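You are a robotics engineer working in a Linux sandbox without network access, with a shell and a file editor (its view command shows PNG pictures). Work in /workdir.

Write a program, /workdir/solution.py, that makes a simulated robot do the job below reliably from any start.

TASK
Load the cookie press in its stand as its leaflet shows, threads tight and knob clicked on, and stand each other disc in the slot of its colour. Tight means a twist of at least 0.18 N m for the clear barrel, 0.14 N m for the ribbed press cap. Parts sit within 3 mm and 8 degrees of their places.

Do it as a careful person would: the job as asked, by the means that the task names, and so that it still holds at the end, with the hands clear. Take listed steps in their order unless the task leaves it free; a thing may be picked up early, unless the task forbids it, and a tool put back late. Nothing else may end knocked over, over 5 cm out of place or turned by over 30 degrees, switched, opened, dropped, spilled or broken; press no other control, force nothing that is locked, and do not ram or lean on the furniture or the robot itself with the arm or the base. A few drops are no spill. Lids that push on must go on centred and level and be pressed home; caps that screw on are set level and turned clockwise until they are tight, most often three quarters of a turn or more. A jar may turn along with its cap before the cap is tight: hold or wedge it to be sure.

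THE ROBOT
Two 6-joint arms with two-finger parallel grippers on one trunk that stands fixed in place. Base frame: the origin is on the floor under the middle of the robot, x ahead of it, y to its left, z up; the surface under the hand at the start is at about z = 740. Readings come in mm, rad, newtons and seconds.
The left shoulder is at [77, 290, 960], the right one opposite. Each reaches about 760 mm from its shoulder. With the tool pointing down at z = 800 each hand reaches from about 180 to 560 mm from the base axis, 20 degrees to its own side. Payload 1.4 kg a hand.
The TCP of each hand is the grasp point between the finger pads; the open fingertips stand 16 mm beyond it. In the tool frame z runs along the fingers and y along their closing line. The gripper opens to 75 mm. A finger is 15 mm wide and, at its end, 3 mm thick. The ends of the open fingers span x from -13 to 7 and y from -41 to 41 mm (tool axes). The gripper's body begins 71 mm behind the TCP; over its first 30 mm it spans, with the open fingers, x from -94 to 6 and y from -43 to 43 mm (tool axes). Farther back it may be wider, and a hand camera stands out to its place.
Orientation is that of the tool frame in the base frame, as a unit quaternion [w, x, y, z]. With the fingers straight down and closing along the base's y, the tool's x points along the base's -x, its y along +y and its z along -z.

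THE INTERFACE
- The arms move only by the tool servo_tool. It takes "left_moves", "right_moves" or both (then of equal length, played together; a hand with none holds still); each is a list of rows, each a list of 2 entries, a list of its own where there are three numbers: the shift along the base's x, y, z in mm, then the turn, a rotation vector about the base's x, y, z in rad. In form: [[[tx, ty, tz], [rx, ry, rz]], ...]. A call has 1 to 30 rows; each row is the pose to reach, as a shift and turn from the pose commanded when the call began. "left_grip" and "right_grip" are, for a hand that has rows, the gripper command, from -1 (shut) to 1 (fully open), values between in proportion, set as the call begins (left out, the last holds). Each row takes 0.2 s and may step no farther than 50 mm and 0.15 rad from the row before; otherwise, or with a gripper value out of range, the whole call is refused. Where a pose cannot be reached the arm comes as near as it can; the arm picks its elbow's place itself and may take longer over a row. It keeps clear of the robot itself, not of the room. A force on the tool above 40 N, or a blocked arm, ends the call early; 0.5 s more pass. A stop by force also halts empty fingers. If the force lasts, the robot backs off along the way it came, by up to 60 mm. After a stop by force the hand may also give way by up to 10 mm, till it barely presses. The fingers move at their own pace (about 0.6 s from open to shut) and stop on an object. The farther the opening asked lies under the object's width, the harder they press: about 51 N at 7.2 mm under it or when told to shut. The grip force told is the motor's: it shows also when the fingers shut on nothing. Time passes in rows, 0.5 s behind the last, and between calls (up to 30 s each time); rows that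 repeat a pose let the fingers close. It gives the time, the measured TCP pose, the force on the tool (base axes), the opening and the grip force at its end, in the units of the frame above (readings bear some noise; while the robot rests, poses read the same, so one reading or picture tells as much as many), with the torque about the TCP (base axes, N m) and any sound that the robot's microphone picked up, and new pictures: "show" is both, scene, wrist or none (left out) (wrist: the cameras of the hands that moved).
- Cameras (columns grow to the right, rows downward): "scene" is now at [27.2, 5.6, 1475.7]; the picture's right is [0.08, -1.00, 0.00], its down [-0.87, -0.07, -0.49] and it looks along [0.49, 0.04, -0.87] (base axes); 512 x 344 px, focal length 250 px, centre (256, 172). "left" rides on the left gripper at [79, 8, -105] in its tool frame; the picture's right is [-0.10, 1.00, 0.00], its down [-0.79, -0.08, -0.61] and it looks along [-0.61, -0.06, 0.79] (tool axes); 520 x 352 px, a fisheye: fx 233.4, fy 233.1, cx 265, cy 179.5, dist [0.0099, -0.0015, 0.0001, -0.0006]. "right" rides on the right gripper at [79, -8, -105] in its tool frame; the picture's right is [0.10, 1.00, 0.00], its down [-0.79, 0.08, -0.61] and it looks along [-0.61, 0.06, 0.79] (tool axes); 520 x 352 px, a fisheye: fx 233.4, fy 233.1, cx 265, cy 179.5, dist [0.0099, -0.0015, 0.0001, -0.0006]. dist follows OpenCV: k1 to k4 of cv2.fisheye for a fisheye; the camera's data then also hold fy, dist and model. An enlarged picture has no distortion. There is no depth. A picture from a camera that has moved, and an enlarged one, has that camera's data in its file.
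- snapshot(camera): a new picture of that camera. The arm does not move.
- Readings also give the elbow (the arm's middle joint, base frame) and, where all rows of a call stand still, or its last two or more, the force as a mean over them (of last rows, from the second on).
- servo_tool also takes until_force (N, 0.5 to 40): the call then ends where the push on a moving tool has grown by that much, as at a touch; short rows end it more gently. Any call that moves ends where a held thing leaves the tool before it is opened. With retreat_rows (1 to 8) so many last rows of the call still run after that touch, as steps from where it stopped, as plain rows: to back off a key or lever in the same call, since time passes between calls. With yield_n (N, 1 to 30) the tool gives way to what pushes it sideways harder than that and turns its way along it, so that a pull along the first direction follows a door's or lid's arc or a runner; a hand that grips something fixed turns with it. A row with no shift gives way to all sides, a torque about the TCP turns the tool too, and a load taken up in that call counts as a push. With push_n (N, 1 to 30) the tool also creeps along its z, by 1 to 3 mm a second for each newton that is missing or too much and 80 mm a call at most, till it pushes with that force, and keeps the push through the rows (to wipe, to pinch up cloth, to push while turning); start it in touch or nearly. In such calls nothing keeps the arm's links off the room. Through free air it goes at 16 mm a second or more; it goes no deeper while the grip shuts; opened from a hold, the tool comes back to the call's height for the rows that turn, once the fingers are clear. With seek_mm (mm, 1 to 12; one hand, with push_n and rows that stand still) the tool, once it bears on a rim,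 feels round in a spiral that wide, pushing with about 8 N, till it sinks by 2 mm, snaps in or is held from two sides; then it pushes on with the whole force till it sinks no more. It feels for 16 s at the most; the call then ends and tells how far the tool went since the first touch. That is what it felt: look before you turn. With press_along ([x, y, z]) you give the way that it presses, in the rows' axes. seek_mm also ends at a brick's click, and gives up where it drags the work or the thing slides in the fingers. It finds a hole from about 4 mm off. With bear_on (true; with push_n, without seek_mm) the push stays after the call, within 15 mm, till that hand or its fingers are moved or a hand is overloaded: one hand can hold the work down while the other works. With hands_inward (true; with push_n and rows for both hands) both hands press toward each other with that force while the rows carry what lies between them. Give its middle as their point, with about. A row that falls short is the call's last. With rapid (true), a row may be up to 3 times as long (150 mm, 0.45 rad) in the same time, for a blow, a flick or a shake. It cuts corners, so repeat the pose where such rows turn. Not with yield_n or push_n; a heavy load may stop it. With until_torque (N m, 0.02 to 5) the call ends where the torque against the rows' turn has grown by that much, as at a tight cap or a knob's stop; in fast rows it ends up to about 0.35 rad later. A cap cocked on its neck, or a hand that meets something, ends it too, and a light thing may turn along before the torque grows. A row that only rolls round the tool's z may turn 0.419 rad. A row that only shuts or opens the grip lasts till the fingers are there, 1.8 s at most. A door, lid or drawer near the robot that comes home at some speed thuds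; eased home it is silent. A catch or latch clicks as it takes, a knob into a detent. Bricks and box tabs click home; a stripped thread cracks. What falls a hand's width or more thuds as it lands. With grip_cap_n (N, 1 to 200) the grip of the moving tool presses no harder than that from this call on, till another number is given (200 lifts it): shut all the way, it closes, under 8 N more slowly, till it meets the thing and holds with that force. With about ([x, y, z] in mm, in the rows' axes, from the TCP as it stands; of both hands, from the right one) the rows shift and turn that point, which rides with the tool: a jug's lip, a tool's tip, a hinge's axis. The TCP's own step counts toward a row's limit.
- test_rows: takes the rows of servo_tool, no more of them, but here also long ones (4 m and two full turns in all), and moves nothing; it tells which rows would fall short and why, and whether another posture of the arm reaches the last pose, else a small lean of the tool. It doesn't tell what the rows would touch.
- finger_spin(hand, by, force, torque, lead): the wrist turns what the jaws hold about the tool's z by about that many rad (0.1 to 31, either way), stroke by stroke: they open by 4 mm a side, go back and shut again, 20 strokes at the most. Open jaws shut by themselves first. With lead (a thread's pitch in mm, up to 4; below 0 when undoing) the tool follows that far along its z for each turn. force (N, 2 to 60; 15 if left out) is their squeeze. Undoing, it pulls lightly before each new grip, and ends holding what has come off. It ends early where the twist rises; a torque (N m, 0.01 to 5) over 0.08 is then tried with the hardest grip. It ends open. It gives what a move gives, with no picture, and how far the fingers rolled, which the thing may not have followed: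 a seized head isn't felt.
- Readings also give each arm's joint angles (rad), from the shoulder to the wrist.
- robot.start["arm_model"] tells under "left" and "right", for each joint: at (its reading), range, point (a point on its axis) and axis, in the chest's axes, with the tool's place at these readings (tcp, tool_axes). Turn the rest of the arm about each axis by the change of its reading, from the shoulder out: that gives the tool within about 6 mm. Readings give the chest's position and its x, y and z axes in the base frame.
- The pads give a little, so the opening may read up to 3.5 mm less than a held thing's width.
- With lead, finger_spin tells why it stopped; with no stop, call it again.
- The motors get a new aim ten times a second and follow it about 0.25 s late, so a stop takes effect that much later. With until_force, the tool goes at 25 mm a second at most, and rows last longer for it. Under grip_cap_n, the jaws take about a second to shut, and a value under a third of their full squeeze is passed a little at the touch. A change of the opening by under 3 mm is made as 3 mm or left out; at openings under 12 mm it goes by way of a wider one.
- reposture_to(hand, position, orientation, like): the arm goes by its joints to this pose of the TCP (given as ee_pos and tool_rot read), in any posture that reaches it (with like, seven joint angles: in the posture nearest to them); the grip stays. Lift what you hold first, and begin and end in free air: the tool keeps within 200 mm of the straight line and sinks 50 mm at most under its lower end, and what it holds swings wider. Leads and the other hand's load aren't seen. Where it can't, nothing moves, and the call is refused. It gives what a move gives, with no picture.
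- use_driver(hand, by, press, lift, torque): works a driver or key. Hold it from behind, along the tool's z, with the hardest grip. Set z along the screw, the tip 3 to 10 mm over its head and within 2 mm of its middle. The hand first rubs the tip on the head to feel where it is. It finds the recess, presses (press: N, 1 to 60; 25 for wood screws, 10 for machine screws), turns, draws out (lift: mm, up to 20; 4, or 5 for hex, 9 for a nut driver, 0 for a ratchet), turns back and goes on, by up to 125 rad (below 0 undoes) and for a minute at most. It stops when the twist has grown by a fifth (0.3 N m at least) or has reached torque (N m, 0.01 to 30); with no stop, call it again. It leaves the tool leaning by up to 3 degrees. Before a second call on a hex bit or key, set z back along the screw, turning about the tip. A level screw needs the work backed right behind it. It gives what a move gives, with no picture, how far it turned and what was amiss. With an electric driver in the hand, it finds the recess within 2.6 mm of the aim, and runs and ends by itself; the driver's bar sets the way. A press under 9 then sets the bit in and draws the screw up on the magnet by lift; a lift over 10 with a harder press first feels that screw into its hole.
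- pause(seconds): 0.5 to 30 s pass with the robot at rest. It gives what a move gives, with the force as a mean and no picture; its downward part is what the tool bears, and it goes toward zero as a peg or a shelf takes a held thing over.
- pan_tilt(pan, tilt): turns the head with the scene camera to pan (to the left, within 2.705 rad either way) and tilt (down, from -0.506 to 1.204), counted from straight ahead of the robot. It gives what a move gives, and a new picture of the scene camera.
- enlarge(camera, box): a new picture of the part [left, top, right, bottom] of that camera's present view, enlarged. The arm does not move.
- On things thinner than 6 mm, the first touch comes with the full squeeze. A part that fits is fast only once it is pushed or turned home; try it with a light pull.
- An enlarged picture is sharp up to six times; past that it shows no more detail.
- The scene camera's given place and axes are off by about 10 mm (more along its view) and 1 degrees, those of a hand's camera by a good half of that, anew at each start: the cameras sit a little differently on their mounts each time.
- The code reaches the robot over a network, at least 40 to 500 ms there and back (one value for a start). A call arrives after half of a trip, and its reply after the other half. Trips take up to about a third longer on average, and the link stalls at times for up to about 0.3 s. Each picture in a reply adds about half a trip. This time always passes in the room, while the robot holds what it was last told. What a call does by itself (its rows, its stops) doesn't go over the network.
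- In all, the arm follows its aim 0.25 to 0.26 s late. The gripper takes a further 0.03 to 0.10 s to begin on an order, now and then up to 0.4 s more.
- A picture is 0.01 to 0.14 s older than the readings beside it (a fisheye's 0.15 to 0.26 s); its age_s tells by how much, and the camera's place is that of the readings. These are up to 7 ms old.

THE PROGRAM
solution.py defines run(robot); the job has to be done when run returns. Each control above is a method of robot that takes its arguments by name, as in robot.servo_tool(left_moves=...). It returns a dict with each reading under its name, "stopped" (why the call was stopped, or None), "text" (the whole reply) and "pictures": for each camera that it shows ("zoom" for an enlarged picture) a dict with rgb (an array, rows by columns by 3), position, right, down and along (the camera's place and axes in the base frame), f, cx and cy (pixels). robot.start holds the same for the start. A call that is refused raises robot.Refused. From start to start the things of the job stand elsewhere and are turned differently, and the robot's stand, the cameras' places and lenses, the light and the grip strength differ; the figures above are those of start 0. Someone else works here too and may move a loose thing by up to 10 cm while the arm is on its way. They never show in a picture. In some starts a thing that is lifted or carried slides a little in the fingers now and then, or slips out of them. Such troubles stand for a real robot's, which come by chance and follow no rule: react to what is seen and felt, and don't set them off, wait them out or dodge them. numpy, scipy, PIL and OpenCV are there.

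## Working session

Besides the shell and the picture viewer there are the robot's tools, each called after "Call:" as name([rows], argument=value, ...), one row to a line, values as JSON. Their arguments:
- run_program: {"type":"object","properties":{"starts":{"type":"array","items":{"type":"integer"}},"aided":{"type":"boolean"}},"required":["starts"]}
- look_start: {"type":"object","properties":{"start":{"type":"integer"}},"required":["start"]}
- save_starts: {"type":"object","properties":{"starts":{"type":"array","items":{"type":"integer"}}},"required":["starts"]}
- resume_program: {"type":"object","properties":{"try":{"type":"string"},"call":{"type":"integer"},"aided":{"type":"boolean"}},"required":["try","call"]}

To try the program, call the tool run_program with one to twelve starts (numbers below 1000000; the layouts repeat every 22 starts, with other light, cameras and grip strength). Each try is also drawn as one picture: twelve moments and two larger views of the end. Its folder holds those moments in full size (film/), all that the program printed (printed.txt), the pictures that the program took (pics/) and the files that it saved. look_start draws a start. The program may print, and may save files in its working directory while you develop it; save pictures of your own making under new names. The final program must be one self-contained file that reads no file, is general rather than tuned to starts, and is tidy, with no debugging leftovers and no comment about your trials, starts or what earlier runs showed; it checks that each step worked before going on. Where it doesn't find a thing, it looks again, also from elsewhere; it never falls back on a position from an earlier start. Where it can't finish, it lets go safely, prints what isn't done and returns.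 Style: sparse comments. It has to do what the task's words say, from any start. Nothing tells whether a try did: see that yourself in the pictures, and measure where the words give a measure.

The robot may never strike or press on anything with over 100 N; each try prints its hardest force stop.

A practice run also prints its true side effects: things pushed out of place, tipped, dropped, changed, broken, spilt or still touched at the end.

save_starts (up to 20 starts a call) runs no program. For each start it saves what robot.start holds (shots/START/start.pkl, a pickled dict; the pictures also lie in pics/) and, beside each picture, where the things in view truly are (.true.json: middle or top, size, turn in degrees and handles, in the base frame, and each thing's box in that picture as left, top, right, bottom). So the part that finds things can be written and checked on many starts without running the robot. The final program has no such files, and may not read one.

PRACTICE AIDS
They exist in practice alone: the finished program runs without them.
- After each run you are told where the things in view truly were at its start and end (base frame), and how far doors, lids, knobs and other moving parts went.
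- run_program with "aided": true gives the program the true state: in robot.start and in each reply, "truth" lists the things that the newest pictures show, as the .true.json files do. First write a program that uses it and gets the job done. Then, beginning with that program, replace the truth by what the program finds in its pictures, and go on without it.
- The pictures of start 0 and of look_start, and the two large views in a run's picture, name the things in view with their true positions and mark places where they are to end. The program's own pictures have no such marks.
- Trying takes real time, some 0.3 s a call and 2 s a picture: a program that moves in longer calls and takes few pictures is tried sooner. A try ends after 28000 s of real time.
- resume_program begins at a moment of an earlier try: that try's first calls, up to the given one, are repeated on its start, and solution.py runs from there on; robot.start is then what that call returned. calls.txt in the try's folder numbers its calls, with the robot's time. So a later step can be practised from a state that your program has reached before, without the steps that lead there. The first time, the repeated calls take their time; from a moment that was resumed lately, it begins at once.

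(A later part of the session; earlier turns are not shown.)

Call:
run_program(starts=[1,2,3,4,6,8,9,12,14,17,20,21], aided=true)

```text
start 1: the program crashed; ended at 16 s after 11 calls; force stops 0; side effects: none; picture: runs/009_start1/film.png
truly, at the start (base frame, mm): slate press stand middle [618.0, 102.0, 755.0], turned -101.0 degrees; nozzle ring middle [450.0, -41.0, 750.0], turned -143.0 degrees; tree disc middle [493.0, 98.0, 759.0], turned -77.0 degrees; chilled dough log middle [440.0, -289.0, 765.0], turned -23.0 degrees; press piston middle [525.0, -321.0, 779.0], turned -174.0 degrees; star disc middle [561.0, -223.0, 769.0], turned -3.0 degrees; heart disc middle [564.0, -151.0, 769.0], turned -3.0 degrees; fish disc middle [559.0, -259.0, 769.0], turned -3.0 degrees; shell disc middle [563.0, -187.0, 769.0], turned -3.0 degrees; clear barrel middle [392.0, 191.0, 764.0], turned -120.0 degrees; ribbed press cap middle [708.0, -199.0, 748.0], turned 1.0 degrees; black palm knob middle [567.0, -389.0, 754.0], turned -61.0 degrees; disc rest middle [493.0, 98.0, 749.0], turned 103.0 degrees; dough coaster middle [475.0, -435.0, 742.0], turned 90.0 degrees; purple lead middle [465.0, 320.0, 742.0]; purple round plug middle [563.0, 294.0, 746.0], turned -90.0 degrees
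truly, at the end (base frame, mm): slate press stand middle [618.0, 102.0, 755.0], turned -101.0 degrees; nozzle ring middle [450.0, -41.0, 750.0], turned -143.0 degrees; tree disc middle [493.0, 98.0, 759.0], turned -77.0 degrees; chilled dough log middle [440.0, -289.0, 765.0], turned -23.0 degrees; press piston middle [525.0, -321.0, 779.0], turned -174.0 degrees; star disc middle [561.0, -223.0, 769.0], turned -3.0 degrees; heart disc middle [564.0, -151.0, 769.0], turned -3.0 degrees; fish disc middle [559.0, -259.0, 769.0], turned -3.0 degrees; shell disc middle [563.0, -187.0, 769.0], turned -3.0 degrees; clear barrel middle [392.0, 191.0, 764.0], turned -120.0 degrees; ribbed press cap middle [708.0, -199.0, 748.0], turned 1.0 degrees; black palm knob middle [567.0, -389.0, 754.0], turned -61.0 degrees; disc rest middle [493.0, 98.0, 749.0], turned 103.0 degrees; purple round plug middle [563.0, 294.0, 746.0], turned -90.0 degrees; purple lead middle [465.0, 320.0, 742.0]; purple flat plug middle [562.0, 346.0, 745.0], turned -90.0 degrees
time_s: 0.8 ['right_joint angles: [-0.593, 0.096, 0.0, 1.646, 1.393, 1.573, -0.588]', 'right_elbow: [96.9, -325.0, 1223.0]'] [ 0.31  0.14 -0.05 -0.   -0.    0.  ]
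fingers True [ 72.64   9.04 -92.12]
[ 121.64  460.42 1018.87] None
time_s: 5.7 ['right_joint angles: [-0.593, 0.096, 0.0, 1.646, 1.393, 1.573, -0.588]', 'right_elbow: [96.9, -325.0, 1223.0]'] [ 0.09  0.12  0.   -0.    0.    0.  ]
fingers True [  89.19  -10.82 -109.22]
[ 121.81 -460.36 1018.55] None
t 26.89233922958374
Traceback (most recent call last):
  File "solution.py", line 25, in run
    v=a.wide();S0,up=B.sight(a.camera,B.stand,np.zeros((6,6)))
  File "/workdir/src/arm.py", line 246, in wide
    return self.view(self.take(self.robot.snapshot(camera=self.side))['pictures'][self.side])
                     ~~~~~~~~~^^^^^^^^^^^^^^^^^^^^^^^^^^^^^^^^^^^^^^^
  File "/workdir/src/arm.py", line 109, in take
    w, *xyz = reply[self.side + '_tool_rot']
              ~~~~~^^^^^^^^^^^^^^^^^^^^^^^^^
KeyError: 'left_tool_rot'

start 2: the program crashed; ended at 15 s after 11 calls; force stops 0; side effects: none; picture: runs/009_start2/film.png
truly, at the start (base frame, mm): slate press stand middle [457.0, -82.0, 755.0], turned -92.0 degrees; nozzle ring middle [632.0, -14.0, 750.0], turned 91.0 degrees; tree disc middle [419.0, 124.0, 759.0], turned -82.0 degrees; chilled dough log middle [478.0, -300.0, 765.0], turned 39.0 degrees; press piston middle [324.0, -203.0, 779.0], turned 142.0 degrees; star disc middle [573.0, -166.0, 769.0], turned -1.0 degrees; heart disc middle [574.0, -94.0, 769.0], turned -1.0 degrees; fish disc middle [573.0, -202.0, 769.0], turned -1.0 degrees; shell disc middle [574.0, -130.0, 769.0], turned -1.0 degrees; clear barrel middle [507.0, 128.0, 764.0], turned 61.0 degrees; ribbed press cap middle [559.0, -388.0, 748.0], turned -123.0 degrees; black palm knob middle [382.0, -283.0, 754.0], turned 31.0 degrees; disc rest middle [419.0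, 124.0, 749.0], turned 98.0 degrees; dough coaster middle [425.0, -385.0, 742.0], turned 90.0 degrees; white disc holder middle [574.0, -148.0, 749.0], turned -91.0 degrees; purple lead middle [415.0, 370.0, 742.0]
truly, at the end (base frame, mm): slate press stand middle [457.0, -82.0, 755.0], turned -92.0 degrees; nozzle ring middle [632.0, -14.0, 750.0], turned 91.0 degrees; tree disc middle [419.0, 124.0, 759.0], turned -82.0 degrees; chilled dough log middle [478.0, -300.0, 765.0], turned 39.0 degrees; press piston middle [324.0, -203.0, 779.0], turned 142.0 degrees; star disc middle [573.0, -166.0, 769.0], turned -1.0 degrees; heart disc middle [574.0, -94.0, 769.0], turned -1.0 degrees; fish disc middle [573.0, -202.0, 769.0], turned -1.0 degrees; shell disc middle [574.0, -130.0, 769.0], turned -1.0 degrees; clear barrel middle [507.0, 128.0, 764.0], turned 61.0 degrees; ribbed press cap middle [559.0, -388.0, 748.0], turned -123.0 degrees; black palm knob middle [382.0, -283.0, 754.0], turned 31.0 degrees; disc rest middle [419.0, 124.0, 749.0], turned 98.0 degrees; white disc holder middle [574.0, -148.0, 749.0], turned -91.0 degrees; dough coaster middle [425.0, -385.0, 742.0], turned 90.0 degrees; cookie press leaflet middle [829.0, -56.0, 873.0], turned -90.0 degrees
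time_s: 0.8 ['right_joint angles: [0.225, 0.157, 0.0, 1.728, 1.244, 1.559, 0.227]', 'right_elbow: [120.0, -285.9, 1220.9]'] [ 0.07  0.08 -0.08  0.    0.    0.  ]
fingers True [  74.8     8.25 -102.12]
[ 121.78  461.41 1017.77] None
time_s: 5.3 ['right_joint angles: [0.225, 0.157, 0.0, 1.728, 1.244, 1.559, 0.227]', 'right_elbow: [120.0, -285.9, 1220.9]'] [ 0.11 -0.22  0.01  0.   -0.   -0.  ]
fingers True [  84.48   -9.77 -101.01]
[ 123.01 -460.23 1017.02] None
t 14.776661396026611
Traceback (most recent call last):
  File "solution.py", line 25, in run
    v=a.wide();S0,up=B.sight(a.camera,B.stand,np.zeros((6,6)))
  File "/workdir/src/arm.py", line 246, in wide
    return self.view(self.take(self.robot.snapshot(camera=self.side))['pictures'][self.side])
                     ~~~~~~~~~^^^^^^^^^^^^^^^^^^^^^^^^^^^^^^^^^^^^^^^
  File "/workdir/src/arm.py", line 109, in take
    w, *xyz = reply[self.side + '_tool_rot']
              ~~~~~^^^^^^^^^^^^^^^^^^^^^^^^^
KeyError: 'left_tool_rot'

start 3: the program crashed; ended at 17 s after 11 calls; force stops 0; side effects: none; picture: runs/009_start3/film.png
truly, at the start (base frame, mm): slate press stand middle [459.0, 58.0, 755.0], turned -100.0 degrees; nozzle ring middle [291.0, 251.0, 750.0], turned -148.0 degrees; tree disc middle [394.0, 386.0, 759.0], turned -117.0 degrees; chilled dough log middle [488.0, -206.0, 765.0], turned -76.0 degrees; press piston middle [335.0, 103.0, 779.0], turned 54.0 degrees; heart disc middle [591.0, 115.0, 769.0], turned 0.0 degrees; fish disc middle [590.0, 7.0, 769.0], turned 0.0 degrees; clear barrel middle [518.0, 286.0, 764.0], turned 176.0 degrees; ribbed press cap middle [312.0, -11.0, 748.0], turned 163.0 degrees; black palm knob middle [380.0, -157.0, 754.0], turned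 125.0 degrees; dough coaster middle [375.0, -235.0, 742.0], turned 90.0 degrees; disc rest middle [394.0, 386.0, 749.0], turned 63.0 degrees; white disc holder middle [591.0, 61.0, 749.0], turned -90.0 degrees; purple round plug middle [463.0, 494.0, 746.0], turned -90.0 degrees; purple lead middle [365.0, 520.0, 742.0]; purple flat plug middle [462.0, 546.0, 745.0], turned -90.0 degrees
truly, at the end (base frame, mm): slate press stand middle [459.0, 58.0, 755.0], turned -100.0 degrees; nozzle ring middle [291.0, 251.0, 750.0], turned -148.0 degrees; chilled dough log middle [488.0, -206.0, 765.0], turned -76.0 degrees; press piston middle [335.0, 103.0, 779.0], turned 54.0 degrees; star disc middle [591.0, 43.0, 769.0], turned 0.0 degrees; heart disc middle [591.0, 115.0, 769.0], turned 0.0 degrees; fish disc middle [590.0, 7.0, 769.0], turned 0.0 degrees; shell disc middle [591.0, 79.0, 769.0], turned 0.0 degrees; clear barrel middle [518.0, 286.0, 764.0], turned 176.0 degrees; ribbed press cap middle [312.0, -11.0, 748.0], turned 163.0 degrees; black palm knob middle [380.0, -157.0, 754.0], turned 125.0 degrees; white disc holder middle [591.0, 61.0, 749.0], turned -90.0 degrees; cookie press leaflet middle [762.0, 7.0, 873.0], turned -93.0 degrees; dough coaster middle [375.0, -235.0, 742.0], turned 90.0 degrees
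time_s: 1.4 ['right_joint angles: [0.597, 0.365, 0.0, 1.456, 1.297, 1.569, 0.595]', 'right_elbow: [155.0, -236.0, 1207.1]'] [ 0.07  0.    0.01 -0.   -0.    0.  ]
fingers True [  83.81    3.53 -113.77]
[ 122.71  460.65 1017.87] None
time_s: 5.8 ['right_joint angles: [0.597, 0.365, 0.0, 1.456, 1.297, 1.569, 0.595]', 'right_elbow: [155.0, -236.0, 1207.1]'] [ 0.08 -0.08  0.   -0.   -0.   -0.  ]
fingers True [  80.98   -8.69 -103.06]
[ 118.6  -461.82 1018.07] None
t 28.260523319244385
Traceback (most recent call last):
  File "solution.py", line 25, in run
    v=a.wide();S0,up=B.sight(a.camera,B.stand,np.zeros((6,6)))
  File "/workdir/src/arm.py", line 246, in wide
    return self.view(self.take(self.robot.snapshot(camera=self.side))['pictures'][self.side])
                     ~~~~~~~~~^^^^^^^^^^^^^^^^^^^^^^^^^^^^^^^^^^^^^^^
  File "/workdir/src/arm.py", line 109, in take
    w, *xyz = reply[self.side + '_tool_rot']
              ~~~~~^^^^^^^^^^^^^^^^^^^^^^^^^
KeyError: 'left_tool_rot'

start 4: the program crashed; ended at 15 s after 11 calls; force stops 0; side effects: none; picture: runs/009_start4/film.png
truly, at the start (base frame, mm): slate press stand middle [428.0, 141.0, 755.0], turned -96.0 degrees; nozzle ring middle [547.0, 339.0, 750.0], turned -162.0 degrees; tree disc middle [298.0, 457.0, 759.0], turned -105.0 degrees; chilled dough log middle [591.0, -206.0, 765.0], turned 87.0 degrees; press piston middle [492.0, -167.0, 779.0], turned -165.0 degrees; star disc middle [560.0, 124.0, 769.0], turned -6.0 degrees; heart disc middle [568.0, 196.0, 769.0], turned -6.0 degrees; shell disc middle [564.0, 160.0, 769.0], turned -6.0 degrees; clear barrel middle [423.0, 359.0, 764.0], turned -77.0 degrees; ribbed press cap middle [297.0, 101.0, 748.0], turned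 68.0 degrees; black palm knob middle [407.0, -55.0, 754.0], turned -91.0 degrees; dough coaster middle [325.0, -185.0, 742.0], turned 90.0 degrees; disc rest middle [298.0, 457.0, 749.0], turned 75.0 degrees; white disc holder middle [562.0, 142.0, 749.0], turned -96.0 degrees; purple round plug middle [413.0, 544.0, 746.0], turned -90.0 degrees; purple lead middle [315.0, 570.0, 742.0]
truly, at the end (base frame, mm): slate press stand middle [428.0, 141.0, 755.0], turned -96.0 degrees; nozzle ring middle [547.0, 339.0, 750.0], turned -162.0 degrees; tree disc middle [298.0, 457.0, 759.0], turned -105.0 degrees; chilled dough log middle [591.0, -206.0, 765.0], turned 87.0 degrees; press piston middle [492.0, -167.0, 779.0], turned -165.0 degrees; star disc middle [560.0, 124.0, 769.0], turned -6.0 degrees; heart disc middle [568.0, 196.0, 769.0], turned -6.0 degrees; fish disc middle [557.0, 89.0, 769.0], turned -6.0 degrees; shell disc middle [564.0, 160.0, 769.0], turned -6.0 degrees; clear barrel middle [423.0, 359.0, 764.0], turned -77.0 degrees; ribbed press cap middle [297.0, 101.0, 748.0], turned 68.0 degrees; black palm knob middle [407.0, -55.0, 754.0], turned -91.0 degrees; white disc holder middle [562.0, 142.0, 749.0], turned -96.0 degrees; cookie press leaflet middle [718.0, 115.0, 873.0], turned -90.0 degrees; dough coaster middle [325.0, -185.0, 742.0], turned 90.0 degrees; disc rest middle [298.0, 457.0, 749.0], turned 75.0 degrees
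time_s: 0.8 ['right_joint angles: [0.77, 0.293, 0.0, 1.557, 1.281, 1.58, 0.764]', 'right_elbow: [129.0, -233.1, 1213.1]'] [ 0.    0.07 -0.    0.    0.    0.  ]
fingers True [  74.44   15.16 -110.75]
[ 119.47  462.14 1017.63] None
time_s: 4.9 ['right_joint angles: [0.77, 0.293, 0.0, 1.557, 1.281, 1.58, 0.764]', 'right_elbow: [129.0, -233.1, 1213.1]'] [ 0.08 -0.    0.    0.   -0.   -0.  ]
fingers True [  85.45  -11.1  -115.6 ]
[ 120.8  -459.89 1017.8 ] None
t 24.670173168182373
Traceback (most recent call last):
  File "solution.py", line 25, in run
    v=a.wide();S0,up=B.sight(a.camera,B.stand,np.zeros((6,6)))
  File "/workdir/src/arm.py", line 246, in wide
    return self.view(self.take(self.robot.snapshot(camera=self.side))['pictures'][self.side])
                     ~~~~~~~~~^^^^^^^^^^^^^^^^^^^^^^^^^^^^^^^^^^^^^^^
  File "/workdir/src/arm.py", line 109, in take
    w, *xyz = reply[self.side + '_tool_rot']
              ~~~~~^^^^^^^^^^^^^^^^^^^^^^^^^
KeyError: 'left_tool_rot'

start 6: the program crashed; ended at 16 s after 11 calls; force stops 0; side effects: none; picture: runs/009_start6/film.png
truly, at the start (base frame, mm): slate press stand middle [448.0, -150.0, 755.0], turned -93.0 degrees; nozzle ring middle [324.0, -14.0, 750.0], turned 34.0 degrees; tree disc middle [350.0, 206.0, 759.0], turned -116.0 degrees; chilled dough log middle [320.0, -195.0, 765.0], turned -165.0 degrees; press piston middle [341.0, -303.0, 779.0], turned -100.0 degrees; star disc middle [581.0, -178.0, 769.0], turned 7.0 degrees; heart disc middle [572.0, -106.0, 769.0], turned 7.0 degrees; fish disc middle [586.0, -214.0, 769.0], turned 7.0 degrees; shell disc middle [577.0, -142.0, 769.0], turned 7.0 degrees; clear barrel middle [472.0, 122.0, 764.0], turned 169.0 degrees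; ribbed press cap middle [477.0, -403.0, 748.0], turned -170.0 degrees; black palm knob middle [616.0, -412.0, 754.0], turned 51.0 degrees; dough coaster middle [375.0, -435.0, 742.0], turned 90.0 degrees; white disc holder middle [579.0, -160.0, 749.0], turned -83.0 degrees; disc rest middle [350.0, 206.0, 749.0], turned 64.0 degrees; purple lead middle [365.0, 320.0, 742.0]
truly, at the end (base frame, mm): slate press stand middle [448.0, -150.0, 755.0], turned -93.0 degrees; nozzle ring middle [324.0, -14.0, 750.0], turned 34.0 degrees; tree disc middle [350.0, 206.0, 759.0], turned -116.0 degrees; chilled dough log middle [320.0, -195.0, 765.0], turned -165.0 degrees; press piston middle [341.0, -303.0, 779.0], turned -100.0 degrees; star disc middle [581.0, -178.0, 769.0], turned 7.0 degrees; heart disc middle [572.0, -106.0, 769.0], turned 7.0 degrees; fish disc middle [586.0, -214.0, 769.0], turned 7.0 degrees; shell disc middle [577.0, -142.0, 769.0], turned 7.0 degrees; clear barrel middle [472.0, 122.0, 764.0], turned 169.0 degrees; ribbed press cap middle [477.0, -403.0, 748.0], turned -170.0 degrees; black palm knob middle [616.0, -412.0, 754.0], turned 51.0 degrees; white disc holder middle [579.0, -160.0, 749.0], turned -83.0 degrees; disc rest middle [350.0, 206.0, 749.0], turned 64.0 degrees; dough coaster middle [375.0, -435.0, 742.0], turned 90.0 degrees; cookie press leaflet middle [744.0, -102.0, 873.0], turned -89.0 degrees
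time_s: 0.8 ['right_joint angles: [0.192, 0.279, 0.0, 1.571, 1.276, 1.557, 0.19]', 'right_elbow: [151.0, -281.7, 1213.9]'] [ 0.06  0.04  0.09 -0.    0.    0.  ]
fingers True [  82.94    4.95 -110.16]
[ 120.87  461.11 1019.47] None
time_s: 5.5 ['right_joint angles: [0.192, 0.279, 0.0, 1.571, 1.276, 1.557, 0.19]', 'right_elbow: [151.0, -281.7, 1213.9]'] [ 0.08 -0.15  0.   -0.   -0.   -0.  ]
fingers True [ 81.44  -9.26 -98.89]
[ 120.59 -462.67 1018.14] None
t 15.119576692581177
Traceback (most recent call last):
  File "solution.py", line 25, in run
    v=a.wide();S0,up=B.sight(a.camera,B.stand,np.zeros((6,6)))
  File "/workdir/src/arm.py", line 246, in wide
    return self.view(self.take(self.robot.snapshot(camera=self.side))['pictures'][self.side])
                     ~~~~~~~~~^^^^^^^^^^^^^^^^^^^^^^^^^^^^^^^^^^^^^^^
  File "/workdir/src/arm.py", line 109, in take
    w, *xyz = reply[self.side + '_tool_rot']
              ~~~~~^^^^^^^^^^^^^^^^^^^^^^^^^
KeyError: 'left_tool_rot'

start 8: the program crashed; ended at 16 s after 11 calls; force stops 0; side effects: none; picture: runs/009_start8/film.png
truly, at the start (base frame, mm): slate press stand middle [402.0, -28.0, 755.0], turned 92.0 degrees; nozzle ring middle [505.0, 122.0, 750.0], turned -96.0 degrees; tree disc middle [288.0, 109.0, 759.0], turned -83.0 degrees; chilled dough log middle [416.0, -438.0, 765.0], turned -139.0 degrees; press piston middle [331.0, -212.0, 779.0], turned -116.0 degrees; star disc middle [523.0, -51.0, 769.0], turned 0.0 degrees; heart disc middle [523.0, 21.0, 769.0], turned 0.0 degrees; fish disc middle [523.0, -87.0, 769.0], turned 0.0 degrees; shell disc middle [523.0, -15.0, 769.0], turned 0.0 degrees; clear barrel middle [467.0, 206.0, 764.0], turned -156.0 degrees;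 ribbed press cap middle [288.0, -82.0, 748.0], turned -96.0 degrees; black palm knob middle [497.0, -326.0, 754.0], turned 33.0 degrees; disc rest middle [288.0, 109.0, 749.0], turned 97.0 degrees; white disc holder middle [523.0, -33.0, 749.0], turned -90.0 degrees; dough coaster middle [325.0, -385.0, 742.0], turned 90.0 degrees; purple lead middle [315.0, 370.0, 742.0]
truly, at the end (base frame, mm): slate press stand middle [402.0, -28.0, 755.0], turned 92.0 degrees; nozzle ring middle [505.0, 122.0, 750.0], turned -96.0 degrees; tree disc middle [288.0, 109.0, 759.0], turned -83.0 degrees; chilled dough log middle [416.0, -438.0, 765.0], turned -139.0 degrees; press piston middle [331.0, -212.0, 779.0], turned -116.0 degrees; star disc middle [523.0, -51.0, 769.0], turned 0.0 degrees; heart disc middle [523.0, 21.0, 769.0], turned 0.0 degrees; fish disc middle [523.0, -87.0, 769.0], turned 0.0 degrees; shell disc middle [523.0, -15.0, 769.0], turned 0.0 degrees; clear barrel middle [467.0, 206.0, 764.0], turned -156.0 degrees; ribbed press cap middle [288.0, -82.0, 748.0], turned -96.0 degrees; black palm knob middle [497.0, -326.0, 754.0], turned 33.0 degrees; white disc holder middle [523.0, -33.0, 749.0], turned -90.0 degrees; disc rest middle [288.0, 109.0, 749.0], turned 97.0 degrees; cookie press leaflet middle [693.0, 6.0, 873.0], turned -91.0 degrees; dough coaster middle [325.0, -385.0, 742.0], turned 90.0 degrees
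time_s: 0.8 ['right_joint angles: [0.469, 0.157, 0.0, 1.562, 1.419, 1.557, 0.469]', 'right_elbow: [113.9, -272.1, 1220.8]'] [ 0.02 -0.05  0.02 -0.    0.    0.  ]
fingers True [  88.45    3.95 -113.6 ]
[ 119.11  460.81 1015.42] None
time_s: 5.6 ['right_joint angles: [0.469, 0.157, 0.0, 1.562, 1.419, 1.557, 0.469]', 'right_elbow: [113.9, -272.1, 1220.8]'] [ 0.11 -0.12  0.01  0.    0.   -0.  ]
fingers True [  85.25   -4.5  -104.2 ]
[ 120.67 -460.31 1019.26] None
t 16.83169674873352
Traceback (most recent call last):
  File "solution.py", line 25, in run
    v=a.wide();S0,up=B.sight(a.camera,B.stand,np.zeros((6,6)))
  File "/workdir/src/arm.py", line 246, in wide
    return self.view(self.take(self.robot.snapshot(camera=self.side))['pictures'][self.side])
                     ~~~~~~~~~^^^^^^^^^^^^^^^^^^^^^^^^^^^^^^^^^^^^^^^
  File "/workdir/src/arm.py", line 109, in take
    w, *xyz = reply[self.side + '_tool_rot']
              ~~~~~^^^^^^^^^^^^^^^^^^^^^^^^^
KeyError: 'left_tool_rot'

start 9: the program crashed; ended at 15 s after 11 calls; force stops 0; side effects: none; picture: runs/009_start9/film.png
truly, at the start (base frame, mm): slate press stand middle [457.0, 56.0, 755.0], turned 53.0 degrees; nozzle ring middle [515.0, 260.0, 750.0], turned -94.0 degrees; tree disc middle [425.0, 320.0, 759.0], turned -90.0 degrees; chilled dough log middle [355.0, -310.0, 765.0], turned 148.0 degrees; press piston middle [467.0, -130.0, 779.0], turned -165.0 degrees; star disc middle [632.0, 40.0, 769.0], turned 3.0 degrees; heart disc middle [628.0, 112.0, 769.0], turned 3.0 degrees; fish disc middle [634.0, 4.0, 769.0], turned 3.0 degrees; shell disc middle [630.0, 76.0, 769.0], turned 3.0 degrees; clear barrel middle [338.0, 333.0, 764.0], turned 54.0 degrees; ribbed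 press cap middle [588.0, -275.0, 748.0], turned 38.0 degrees; black palm knob middle [634.0, -126.0, 754.0], turned -167.0 degrees; disc rest middle [425.0, 320.0, 749.0], turned 90.0 degrees; purple lead middle [415.0, 470.0, 742.0]; purple round plug middle [513.0, 444.0, 746.0], turned -90.0 degrees; dough coaster middle [425.0, -285.0, 742.0], turned 90.0 degrees
truly, at the end (base frame, mm): slate press stand middle [457.0, 56.0, 755.0], turned 53.0 degrees; nozzle ring middle [515.0, 260.0, 750.0], turned -94.0 degrees; tree disc middle [425.0, 320.0, 759.0], turned -90.0 degrees; chilled dough log middle [355.0, -310.0, 765.0], turned 148.0 degrees; press piston middle [467.0, -130.0, 779.0], turned -165.0 degrees; star disc middle [632.0, 40.0, 769.0], turned 3.0 degrees; heart disc middle [628.0, 112.0, 769.0], turned 3.0 degrees; fish disc middle [634.0, 4.0, 769.0], turned 3.0 degrees; shell disc middle [630.0, 76.0, 769.0], turned 3.0 degrees; clear barrel middle [338.0, 333.0, 764.0], turned 54.0 degrees; ribbed press cap middle [588.0, -275.0, 748.0], turned 38.0 degrees; black palm knob middle [634.0, -126.0, 754.0], turned -167.0 degrees; white disc holder middle [631.0, 58.0, 749.0], turned -87.0 degrees; disc rest middle [425.0, 320.0, 749.0], turned 90.0 degrees; cookie press leaflet middle [799.0, -69.0, 873.0], turned -87.0 degrees; dough coaster middle [425.0, -285.0, 742.0], turned 90.0 degrees
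time_s: 0.8 ['right_joint angles: [0.714, 0.19, 0.0, 1.445, 1.494, 1.559, 0.71]', 'right_elbow: [112.9, -254.2, 1218.8]'] [ 0.08  0.08  0.    0.   -0.    0.  ]
fingers True [ 73.7    6.67 -90.22]
[ 121.8   461.53 1017.99] None
time_s: 5.1 ['right_joint angles: [0.714, 0.19, 0.0, 1.445, 1.494, 1.559, 0.71]', 'right_elbow: [112.9, -254.2, 1218.8]'] [ 0.05  0.03  0.01  0.    0.   -0.  ]
fingers True [  80.63   -4.95 -107.68]
[ 120.38 -461.01 1018.  ] None
t 15.562523126602173
Traceback (most recent call last):
  File "solution.py", line 25, in run
    v=a.wide();S0,up=B.sight(a.camera,B.stand,np.zeros((6,6)))
  File "/workdir/src/arm.py", line 246, in wide
    return self.view(self.take(self.robot.snapshot(camera=self.side))['pictures'][self.side])
                     ~~~~~~~~~^^^^^^^^^^^^^^^^^^^^^^^^^^^^^^^^^^^^^^^
  File "/workdir/src/arm.py", line 109, in take
    w, *xyz = reply[self.side + '_tool_rot']
              ~~~~~^^^^^^^^^^^^^^^^^^^^^^^^^
KeyError: 'left_tool_rot'

start 12: the program crashed; ended at 16 s after 11 calls; force stops 0; side effects: none; picture: runs/009_start12/film.png
truly, at the start (base frame, mm): slate press stand middle [343.0, -40.0, 755.0], turned 97.0 degrees; nozzle ring middle [536.0, 163.0, 750.0], turned -5.0 degrees; tree disc middle [367.0, 222.0, 759.0], turned -109.0 degrees; chilled dough log middle [428.0, -226.0, 765.0], turned 101.0 degrees; press piston middle [587.0, -268.0, 779.0], turned -39.0 degrees; star disc middle [490.0, 11.0, 769.0], turned 11.0 degrees; heart disc middle [476.0, 82.0, 769.0], turned 11.0 degrees; fish disc middle [497.0, -24.0, 769.0], turned 11.0 degrees; shell disc middle [483.0, 47.0, 769.0], turned 11.0 degrees; clear barrel middle [604.0, 39.0, 764.0], turned 169.0 degrees; ribbed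 press cap middle [465.0, -147.0, 748.0], turned 63.0 degrees; black palm knob middle [305.0, -257.0, 754.0], turned -166.0 degrees; disc rest middle [367.0, 222.0, 749.0], turned 71.0 degrees; dough coaster middle [375.0, -385.0, 742.0], turned 90.0 degrees; white disc holder middle [487.0, 29.0, 749.0], turned -79.0 degrees; purple lead middle [365.0, 370.0, 742.0]
truly, at the end (base frame, mm): slate press stand middle [343.0, -40.0, 755.0], turned 97.0 degrees; nozzle ring middle [536.0, 163.0, 750.0], turned -5.0 degrees; tree disc middle [367.0, 222.0, 759.0], turned -109.0 degrees; chilled dough log middle [428.0, -226.0, 765.0], turned 101.0 degrees; press piston middle [587.0, -268.0, 779.0], turned -39.0 degrees; star disc middle [490.0, 11.0, 769.0], turned 11.0 degrees; heart disc middle [476.0, 82.0, 769.0], turned 11.0 degrees; fish disc middle [497.0, -24.0, 769.0], turned 11.0 degrees; shell disc middle [483.0, 47.0, 769.0], turned 11.0 degrees; clear barrel middle [604.0, 39.0, 764.0], turned 169.0 degrees; ribbed press cap middle [465.0, -147.0, 748.0], turned 63.0 degrees; black palm knob middle [305.0, -257.0, 754.0], turned -166.0 degrees; white disc holder middle [487.0, 29.0, 749.0], turned -79.0 degrees; disc rest middle [367.0, 222.0, 749.0], turned 71.0 degrees; dough coaster middle [375.0, -385.0, 742.0], turned 90.0 degrees; cookie press leaflet middle [770.0, -55.0, 873.0], turned -90.0 degrees
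time_s: 0.8 ['right_joint angles: [-0.653, 0.079, 0.0, 1.73, 1.33, 1.581, -0.649]', 'right_elbow: [92.0, -325.0, 1223.1]'] [ 0.08  0.08  0.    0.   -0.    0.  ]
fingers True [  78.02   12.61 -102.76]
[ 120.79  460.23 1018.56] None
time_s: 5.6 ['right_joint angles: [-0.653, 0.079, 0.0, 1.73, 1.33, 1.581, -0.649]', 'right_elbow: [92.0, -325.0, 1223.1]'] [ 0.13  0.12  0.07 -0.   -0.    0.  ]
fingers True [  81.44   -7.96 -107.69]
[ 122.66 -460.93 1018.49] None
t 14.826380014419556
Traceback (most recent call last):
  File "solution.py", line 25, in run
    v=a.wide();S0,up=B.sight(a.camera,B.stand,np.zeros((6,6)))
  File "/workdir/src/arm.py", line 246, in wide
    return self.view(self.take(self.robot.snapshot(camera=self.side))['pictures'][self.side])
                     ~~~~~~~~~^^^^^^^^^^^^^^^^^^^^^^^^^^^^^^^^^^^^^^^
  File "/workdir/src/arm.py", line 109, in take
    w, *xyz = reply[self.side + '_tool_rot']
              ~~~~~^^^^^^^^^^^^^^^^^^^^^^^^^
KeyError: 'left_tool_rot'

start 14: the program crashed; ended at 15 s after 11 calls; force stops 0; side effects: none; picture: runs/009_start14/film.png
truly, at the start (base frame, mm): slate press stand middle [359.0, -54.0, 755.0], turned 92.0 degrees; nozzle ring middle [647.0, 366.0, 750.0], turned 73.0 degrees; tree disc middle [389.0, 336.0, 759.0], turned -98.0 degrees; chilled dough log middle [525.0, 4.0, 765.0], turned -116.0 degrees; press piston middle [574.0, -219.0, 779.0], turned -151.0 degrees; star disc middle [518.0, 123.0, 769.0], turned -29.0 degrees; heart disc middle [553.0, 186.0, 769.0], turned -29.0 degrees; fish disc middle [501.0, 92.0, 769.0], turned -29.0 degrees; shell disc middle [536.0, 155.0, 769.0], turned -29.0 degrees; clear barrel middle [395.0, 177.0, 764.0], turned 119.0 degrees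; ribbed press cap middle [608.0, -9.0, 748.0], turned -177.0 degrees; black palm knob middle [707.0, -280.0, 754.0], turned -87.0 degrees; disc rest middle [389.0, 336.0, 749.0], turned 82.0 degrees; white disc holder middle [527.0, 139.0, 749.0], turned -119.0 degrees; purple lead middle [415.0, 470.0, 742.0]; purple round plug middle [513.0, 444.0, 746.0], turned -90.0 degrees
truly, at the end (base frame, mm): slate press stand middle [359.0, -54.0, 755.0], turned 92.0 degrees; nozzle ring middle [647.0, 366.0, 750.0], turned 73.0 degrees; chilled dough log middle [525.0, 4.0, 765.0], turned -116.0 degrees; press piston middle [574.0, -219.0, 779.0], turned -151.0 degrees; star disc middle [518.0, 123.0, 769.0], turned -29.0 degrees; heart disc middle [553.0, 186.0, 769.0], turned -29.0 degrees; fish disc middle [501.0, 92.0, 769.0], turned -29.0 degrees; shell disc middle [536.0, 155.0, 769.0], turned -29.0 degrees; clear barrel middle [395.0, 177.0, 764.0], turned 119.0 degrees; ribbed press cap middle [608.0, -9.0, 748.0], turned -177.0 degrees; black palm knob middle [707.0, -280.0, 754.0], turned -87.0 degrees; dough coaster middle [425.0, -285.0, 742.0], turned 90.0 degrees; white disc holder middle [527.0, 139.0, 749.0], turned -119.0 degrees; cookie press leaflet middle [800.0, 38.0, 873.0], turned -89.0 degrees
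time_s: 0.8 ['right_joint angles: [0.714, 0.182, 0.0, 1.525, 1.428, 1.581, 0.71]', 'right_elbow: [111.0, -255.9, 1220.1]'] [ 0.2   0.11 -0.06 -0.   -0.    0.  ]
fingers True [  68.06    1.09 -100.73]
[ 123.05  460.73 1019.63] None
time_s: 4.9 ['right_joint angles: [0.714, 0.182, 0.0, 1.525, 1.428, 1.581, 0.71]', 'right_elbow: [111.0, -255.9, 1220.1]'] [0. 0. 0. 0. 0. 0.]
fingers True [  85.64  -12.74 -105.86]
[ 121.97 -458.42 1019.43] None
t 20.876136541366577
Traceback (most recent call last):
  File "solution.py", line 25, in run
    v=a.wide();S0,up=B.sight(a.camera,B.stand,np.zeros((6,6)))
  File "/workdir/src/arm.py", line 246, in wide
    return self.view(self.take(self.robot.snapshot(camera=self.side))['pictures'][self.side])
                     ~~~~~~~~~^^^^^^^^^^^^^^^^^^^^^^^^^^^^^^^^^^^^^^^
  File "/workdir/src/arm.py", line 109, in take
    w, *xyz = reply[self.side + '_tool_rot']
              ~~~~~^^^^^^^^^^^^^^^^^^^^^^^^^
KeyError: 'left_tool_rot'

start 17: the program crashed; ended at 17 s after 11 calls; force stops 0; side effects: none; picture: runs/009_start17/film.png
truly, at the start (base frame, mm): slate press stand middle [414.0, -34.0, 755.0], turned -80.0 degrees; nozzle ring middle [281.0, 72.0, 750.0], turned -170.0 degrees; tree disc middle [392.0, 339.0, 759.0], turned -75.0 degrees; chilled dough log middle [222.0, -254.0, 765.0], turned 179.0 degrees; press piston middle [294.0, -198.0, 779.0], turned -171.0 degrees; star disc middle [542.0, 52.0, 769.0], turned 0.0 degrees; heart disc middle [542.0, 124.0, 769.0], turned 0.0 degrees; fish disc middle [542.0, 16.0, 769.0], turned 0.0 degrees; shell disc middle [542.0, 88.0, 769.0], turned 0.0 degrees; clear barrel middle [294.0, 237.0, 764.0], turned -11.0 degrees; ribbed press cap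 middle [450.0, -246.0, 748.0], turned -145.0 degrees; black palm knob middle [297.0, -63.0, 754.0], turned 95.0 degrees; dough coaster middle [325.0, -285.0, 742.0], turned 90.0 degrees; disc rest middle [392.0, 339.0, 749.0], turned 105.0 degrees; white disc holder middle [542.0, 70.0, 749.0], turned -90.0 degrees; purple round plug middle [413.0, 444.0, 746.0], turned -90.0 degrees
truly, at the end (base frame, mm): slate press stand middle [414.0, -34.0, 755.0], turned -80.0 degrees; nozzle ring middle [281.0, 72.0, 750.0], turned -170.0 degrees; chilled dough log middle [222.0, -254.0, 765.0], turned 179.0 degrees; press piston middle [294.0, -198.0, 779.0], turned -171.0 degrees; star disc middle [542.0, 52.0, 769.0], turned 0.0 degrees; heart disc middle [542.0, 124.0, 769.0], turned 0.0 degrees; fish disc middle [542.0, 16.0, 769.0], turned 0.0 degrees; shell disc middle [542.0, 88.0, 769.0], turned 0.0 degrees; clear barrel middle [294.0, 237.0, 764.0], turned -11.0 degrees; ribbed press cap middle [450.0, -246.0, 748.0], turned -145.0 degrees; black palm knob middle [297.0, -63.0, 754.0], turned 95.0 degrees; white disc holder middle [542.0, 70.0, 749.0], turned -90.0 degrees; dough coaster middle [325.0, -285.0, 742.0], turned 90.0 degrees; cookie press leaflet middle [720.0, -15.0, 873.0], turned -91.0 degrees
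time_s: 0.8 ['right_joint angles: [0.517, 0.227, 0.0, 1.641, 1.257, 1.56, 0.515]', 'right_elbow: [128.9, -261.0, 1217.1]'] [ 0.23  0.06  0.09 -0.   -0.    0.  ]
fingers True [  87.63    7.16 -111.89]
[ 120.51  460.7  1018.9 ] None
time_s: 5.5 ['right_joint angles: [0.517, 0.227, 0.0, 1.641, 1.257, 1.56, 0.515]', 'right_elbow: [128.9, -261.0, 1217.1]'] [ 0.03 -0.    0.01  0.    0.   -0.  ]
fingers True [  75.28   -9.51 -106.67]
[ 119.87 -461.3  1017.13] None
t 26.205838680267334
Traceback (most recent call last):
  File "solution.py", line 25, in run
    v=a.wide();S0,up=B.sight(a.camera,B.stand,np.zeros((6,6)))
  File "/workdir/src/arm.py", line 246, in wide
    return self.view(self.take(self.robot.snapshot(camera=self.side))['pictures'][self.side])
                     ~~~~~~~~~^^^^^^^^^^^^^^^^^^^^^^^^^^^^^^^^^^^^^^^
  File "/workdir/src/arm.py", line 109, in take
    w, *xyz = reply[self.side + '_tool_rot']
              ~~~~~^^^^^^^^^^^^^^^^^^^^^^^^^
KeyError: 'left_tool_rot'

start 20: the program crashed; ended at 15 s after 11 calls; force stops 0; side effects: none; picture: runs/009_start20/film.png
truly, at the start (base frame, mm): slate press stand middle [459.0, -78.0, 755.0], turned 97.0 degrees; nozzle ring middle [317.0, 167.0, 750.0], turned -30.0 degrees; tree disc middle [363.0, 307.0, 759.0], turned -107.0 degrees; chilled dough log middle [417.0, -264.0, 768.0], turned 163.0 degrees; press piston middle [330.0, -202.0, 779.0], turned -141.0 degrees; star disc middle [590.0, -55.0, 769.0], turned 6.0 degrees; heart disc middle [583.0, 17.0, 769.0], turned 6.0 degrees; fish disc middle [593.0, -91.0, 769.0], turned 6.0 degrees; shell disc middle [586.0, -19.0, 769.0], turned 6.0 degrees; clear barrel middle [577.0, 228.0, 764.0], turned -100.0 degrees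; ribbed press cap middle [339.0, -21.0, 748.0], turned 173.0 degrees; black palm knob middle [467.0, -328.0, 754.0], turned -175.0 degrees; dough coaster middle [389.0, -296.0, 742.0], turned 87.0 degrees; disc rest middle [363.0, 307.0, 749.0], turned 73.0 degrees; white disc holder middle [588.0, -37.0, 749.0], turned -84.0 degrees; purple lead middle [365.0, 420.0, 742.0]
truly, at the end (base frame, mm): slate press stand middle [459.0, -78.0, 755.0], turned 97.0 degrees; nozzle ring middle [317.0, 167.0, 750.0], turned -30.0 degrees; chilled dough log middle [417.0, -264.0, 768.0], turned 163.0 degrees; press piston middle [330.0, -202.0, 779.0], turned -141.0 degrees; star disc middle [590.0, -55.0, 769.0], turned 6.0 degrees; heart disc middle [583.0, 17.0, 769.0], turned 6.0 degrees; fish disc middle [593.0, -91.0, 769.0], turned 6.0 degrees; shell disc middle [586.0, -19.0, 769.0], turned 6.0 degrees; clear barrel middle [577.0, 228.0, 764.0], turned -100.0 degrees; ribbed press cap middle [339.0, -21.0, 748.0], turned 173.0 degrees; black palm knob middle [467.0, -328.0, 754.0], turned -175.0 degrees; white disc holder middle [588.0, -37.0, 749.0], turned -84.0 degrees; dough coaster middle [389.0, -296.0, 742.0], turned 87.0 degrees; cookie press leaflet middle [748.0, -78.0, 873.0], turned -92.0 degrees
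time_s: 0.8 ['right_joint angles: [0.483, 0.171, 0.0, 1.611, 1.347, 1.562, 0.483]', 'right_elbow: [118.0, -270.1, 1219.8]'] [ 0.15  0.15 -0.    0.   -0.    0.  ]
fingers True [  85.56    4.48 -103.78]
[ 122.2   459.54 1017.94] None
time_s: 5.3 ['right_joint angles: [0.483, 0.171, 0.0, 1.611, 1.347, 1.562, 0.483]', 'right_elbow: [118.0, -270.1, 1219.8]'] [ 0.07 -0.07  0.   -0.   -0.   -0.  ]
fingers True [  82.48   -5.03 -102.05]
[ 119.83 -460.53 1018.  ] None
t 16.82474446296692
Traceback (most recent call last):
  File "solution.py", line 25, in run
    v=a.wide();S0,up=B.sight(a.camera,B.stand,np.zeros((6,6)))
  File "/workdir/src/arm.py", line 246, in wide
    return self.view(self.take(self.robot.snapshot(camera=self.side))['pictures'][self.side])
                     ~~~~~~~~~^^^^^^^^^^^^^^^^^^^^^^^^^^^^^^^^^^^^^^^
  File "/workdir/src/arm.py", line 109, in take
    w, *xyz = reply[self.side + '_tool_rot']
              ~~~~~^^^^^^^^^^^^^^^^^^^^^^^^^
KeyError: 'left_tool_rot'

start 21: the program crashed; ended at 19 s after 11 calls; force stops 0; side effects: none; picture: runs/009_start21/film.png
truly, at the start (base frame, mm): slate press stand middle [366.0, -14.0, 755.0], turned -89.0 degrees; nozzle ring middle [222.0, 38.0, 750.0], turned -113.0 degrees; tree disc middle [236.0, 294.0, 759.0], turned -99.0 degrees; chilled dough log middle [302.0, -203.0, 765.0], turned 3.0 degrees; press piston middle [329.0, 192.0, 779.0], turned 167.0 degrees; star disc middle [481.0, -113.0, 769.0], turned 7.0 degrees; heart disc middle [473.0, -41.0, 769.0], turned 7.0 degrees; fish disc middle [485.0, -148.0, 769.0], turned 7.0 degrees; shell disc middle [477.0, -77.0, 769.0], turned 7.0 degrees; clear barrel middle [461.0, 223.0, 764.0], turned -108.0 degrees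; ribbed press cap middle [215.0, -195.0, 748.0], turned -140.0 degrees; black palm knob middle [252.0, -87.0, 754.0], turned 65.0 degrees; white disc holder middle [479.0, -95.0, 749.0], turned -83.0 degrees; disc rest middle [236.0, 294.0, 749.0], turned 81.0 degrees; dough coaster middle [275.0, -335.0, 742.0], turned 90.0 degrees; purple round plug middle [363.0, 394.0, 746.0], turned -90.0 degrees
truly, at the end (base frame, mm): slate press stand middle [366.0, -14.0, 755.0], turned -89.0 degrees; nozzle ring middle [222.0, 38.0, 750.0], turned -113.0 degrees; tree disc middle [236.0, 294.0, 759.0], turned -99.0 degrees; chilled dough log middle [302.0, -203.0, 765.0], turned 3.0 degrees; press piston middle [329.0, 192.0, 779.0], turned 167.0 degrees; star disc middle [481.0, -113.0, 769.0], turned 7.0 degrees; heart disc middle [473.0, -41.0, 769.0], turned 7.0 degrees; fish disc middle [485.0, -148.0, 769.0], turned 7.0 degrees; shell disc middle [477.0, -77.0, 769.0], turned 7.0 degrees; clear barrel middle [461.0, 223.0, 764.0], turned -108.0 degrees; ribbed press cap middle [215.0, -195.0, 748.0], turned -140.0 degrees; black palm knob middle [252.0, -87.0, 754.0], turned 65.0 degrees; white disc holder middle [479.0, -95.0, 749.0], turned -83.0 degrees; cookie press leaflet middle [654.0, -55.0, 873.0], turned -88.0 degrees; dough coaster middle [275.0, -335.0, 742.0], turned 90.0 degrees; disc rest middle [236.0, 294.0, 749.0], turned 81.0 degrees
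time_s: 0.9 ['right_joint angles: [0.564, 0.311, 0.0, 1.412, 1.41, 1.571, 0.559]', 'right_elbow: [144.8, -245.7, 1210.9]'] [ 0.13  0.09  0.01 -0.    0.    0.  ]
fingers True [  75.45    3.57 -101.19]
[ 122.23  461.6  1018.6 ] None
time_s: 5.9 ['right_joint angles: [0.564, 0.311, 0.0, 1.412, 1.41, 1.571, 0.559]', 'right_elbow: [144.8, -245.7, 1210.9]'] [ 0.   -0.07 -0.   -0.    0.   -0.  ]
fingers True [  78.83   -9.95 -110.65]
[ 120.97 -460.3  1018.65] None
t 18.001630067825317
Traceback (most recent call last):
  File "solution.py", line 25, in run
    v=a.wide();S0,up=B.sight(a.camera,B.stand,np.zeros((6,6)))
  File "/workdir/src/arm.py", line 246, in wide
    return self.view(self.take(self.robot.snapshot(camera=self.side))['pictures'][self.side])
                     ~~~~~~~~~^^^^^^^^^^^^^^^^^^^^^^^^^^^^^^^^^^^^^^^
  File "/workdir/src/arm.py", line 109, in take
    w, *xyz = reply[self.side + '_tool_rot']
              ~~~~~^^^^^^^^^^^^^^^^^^^^^^^^^
KeyError: 'left_tool_rot'
```

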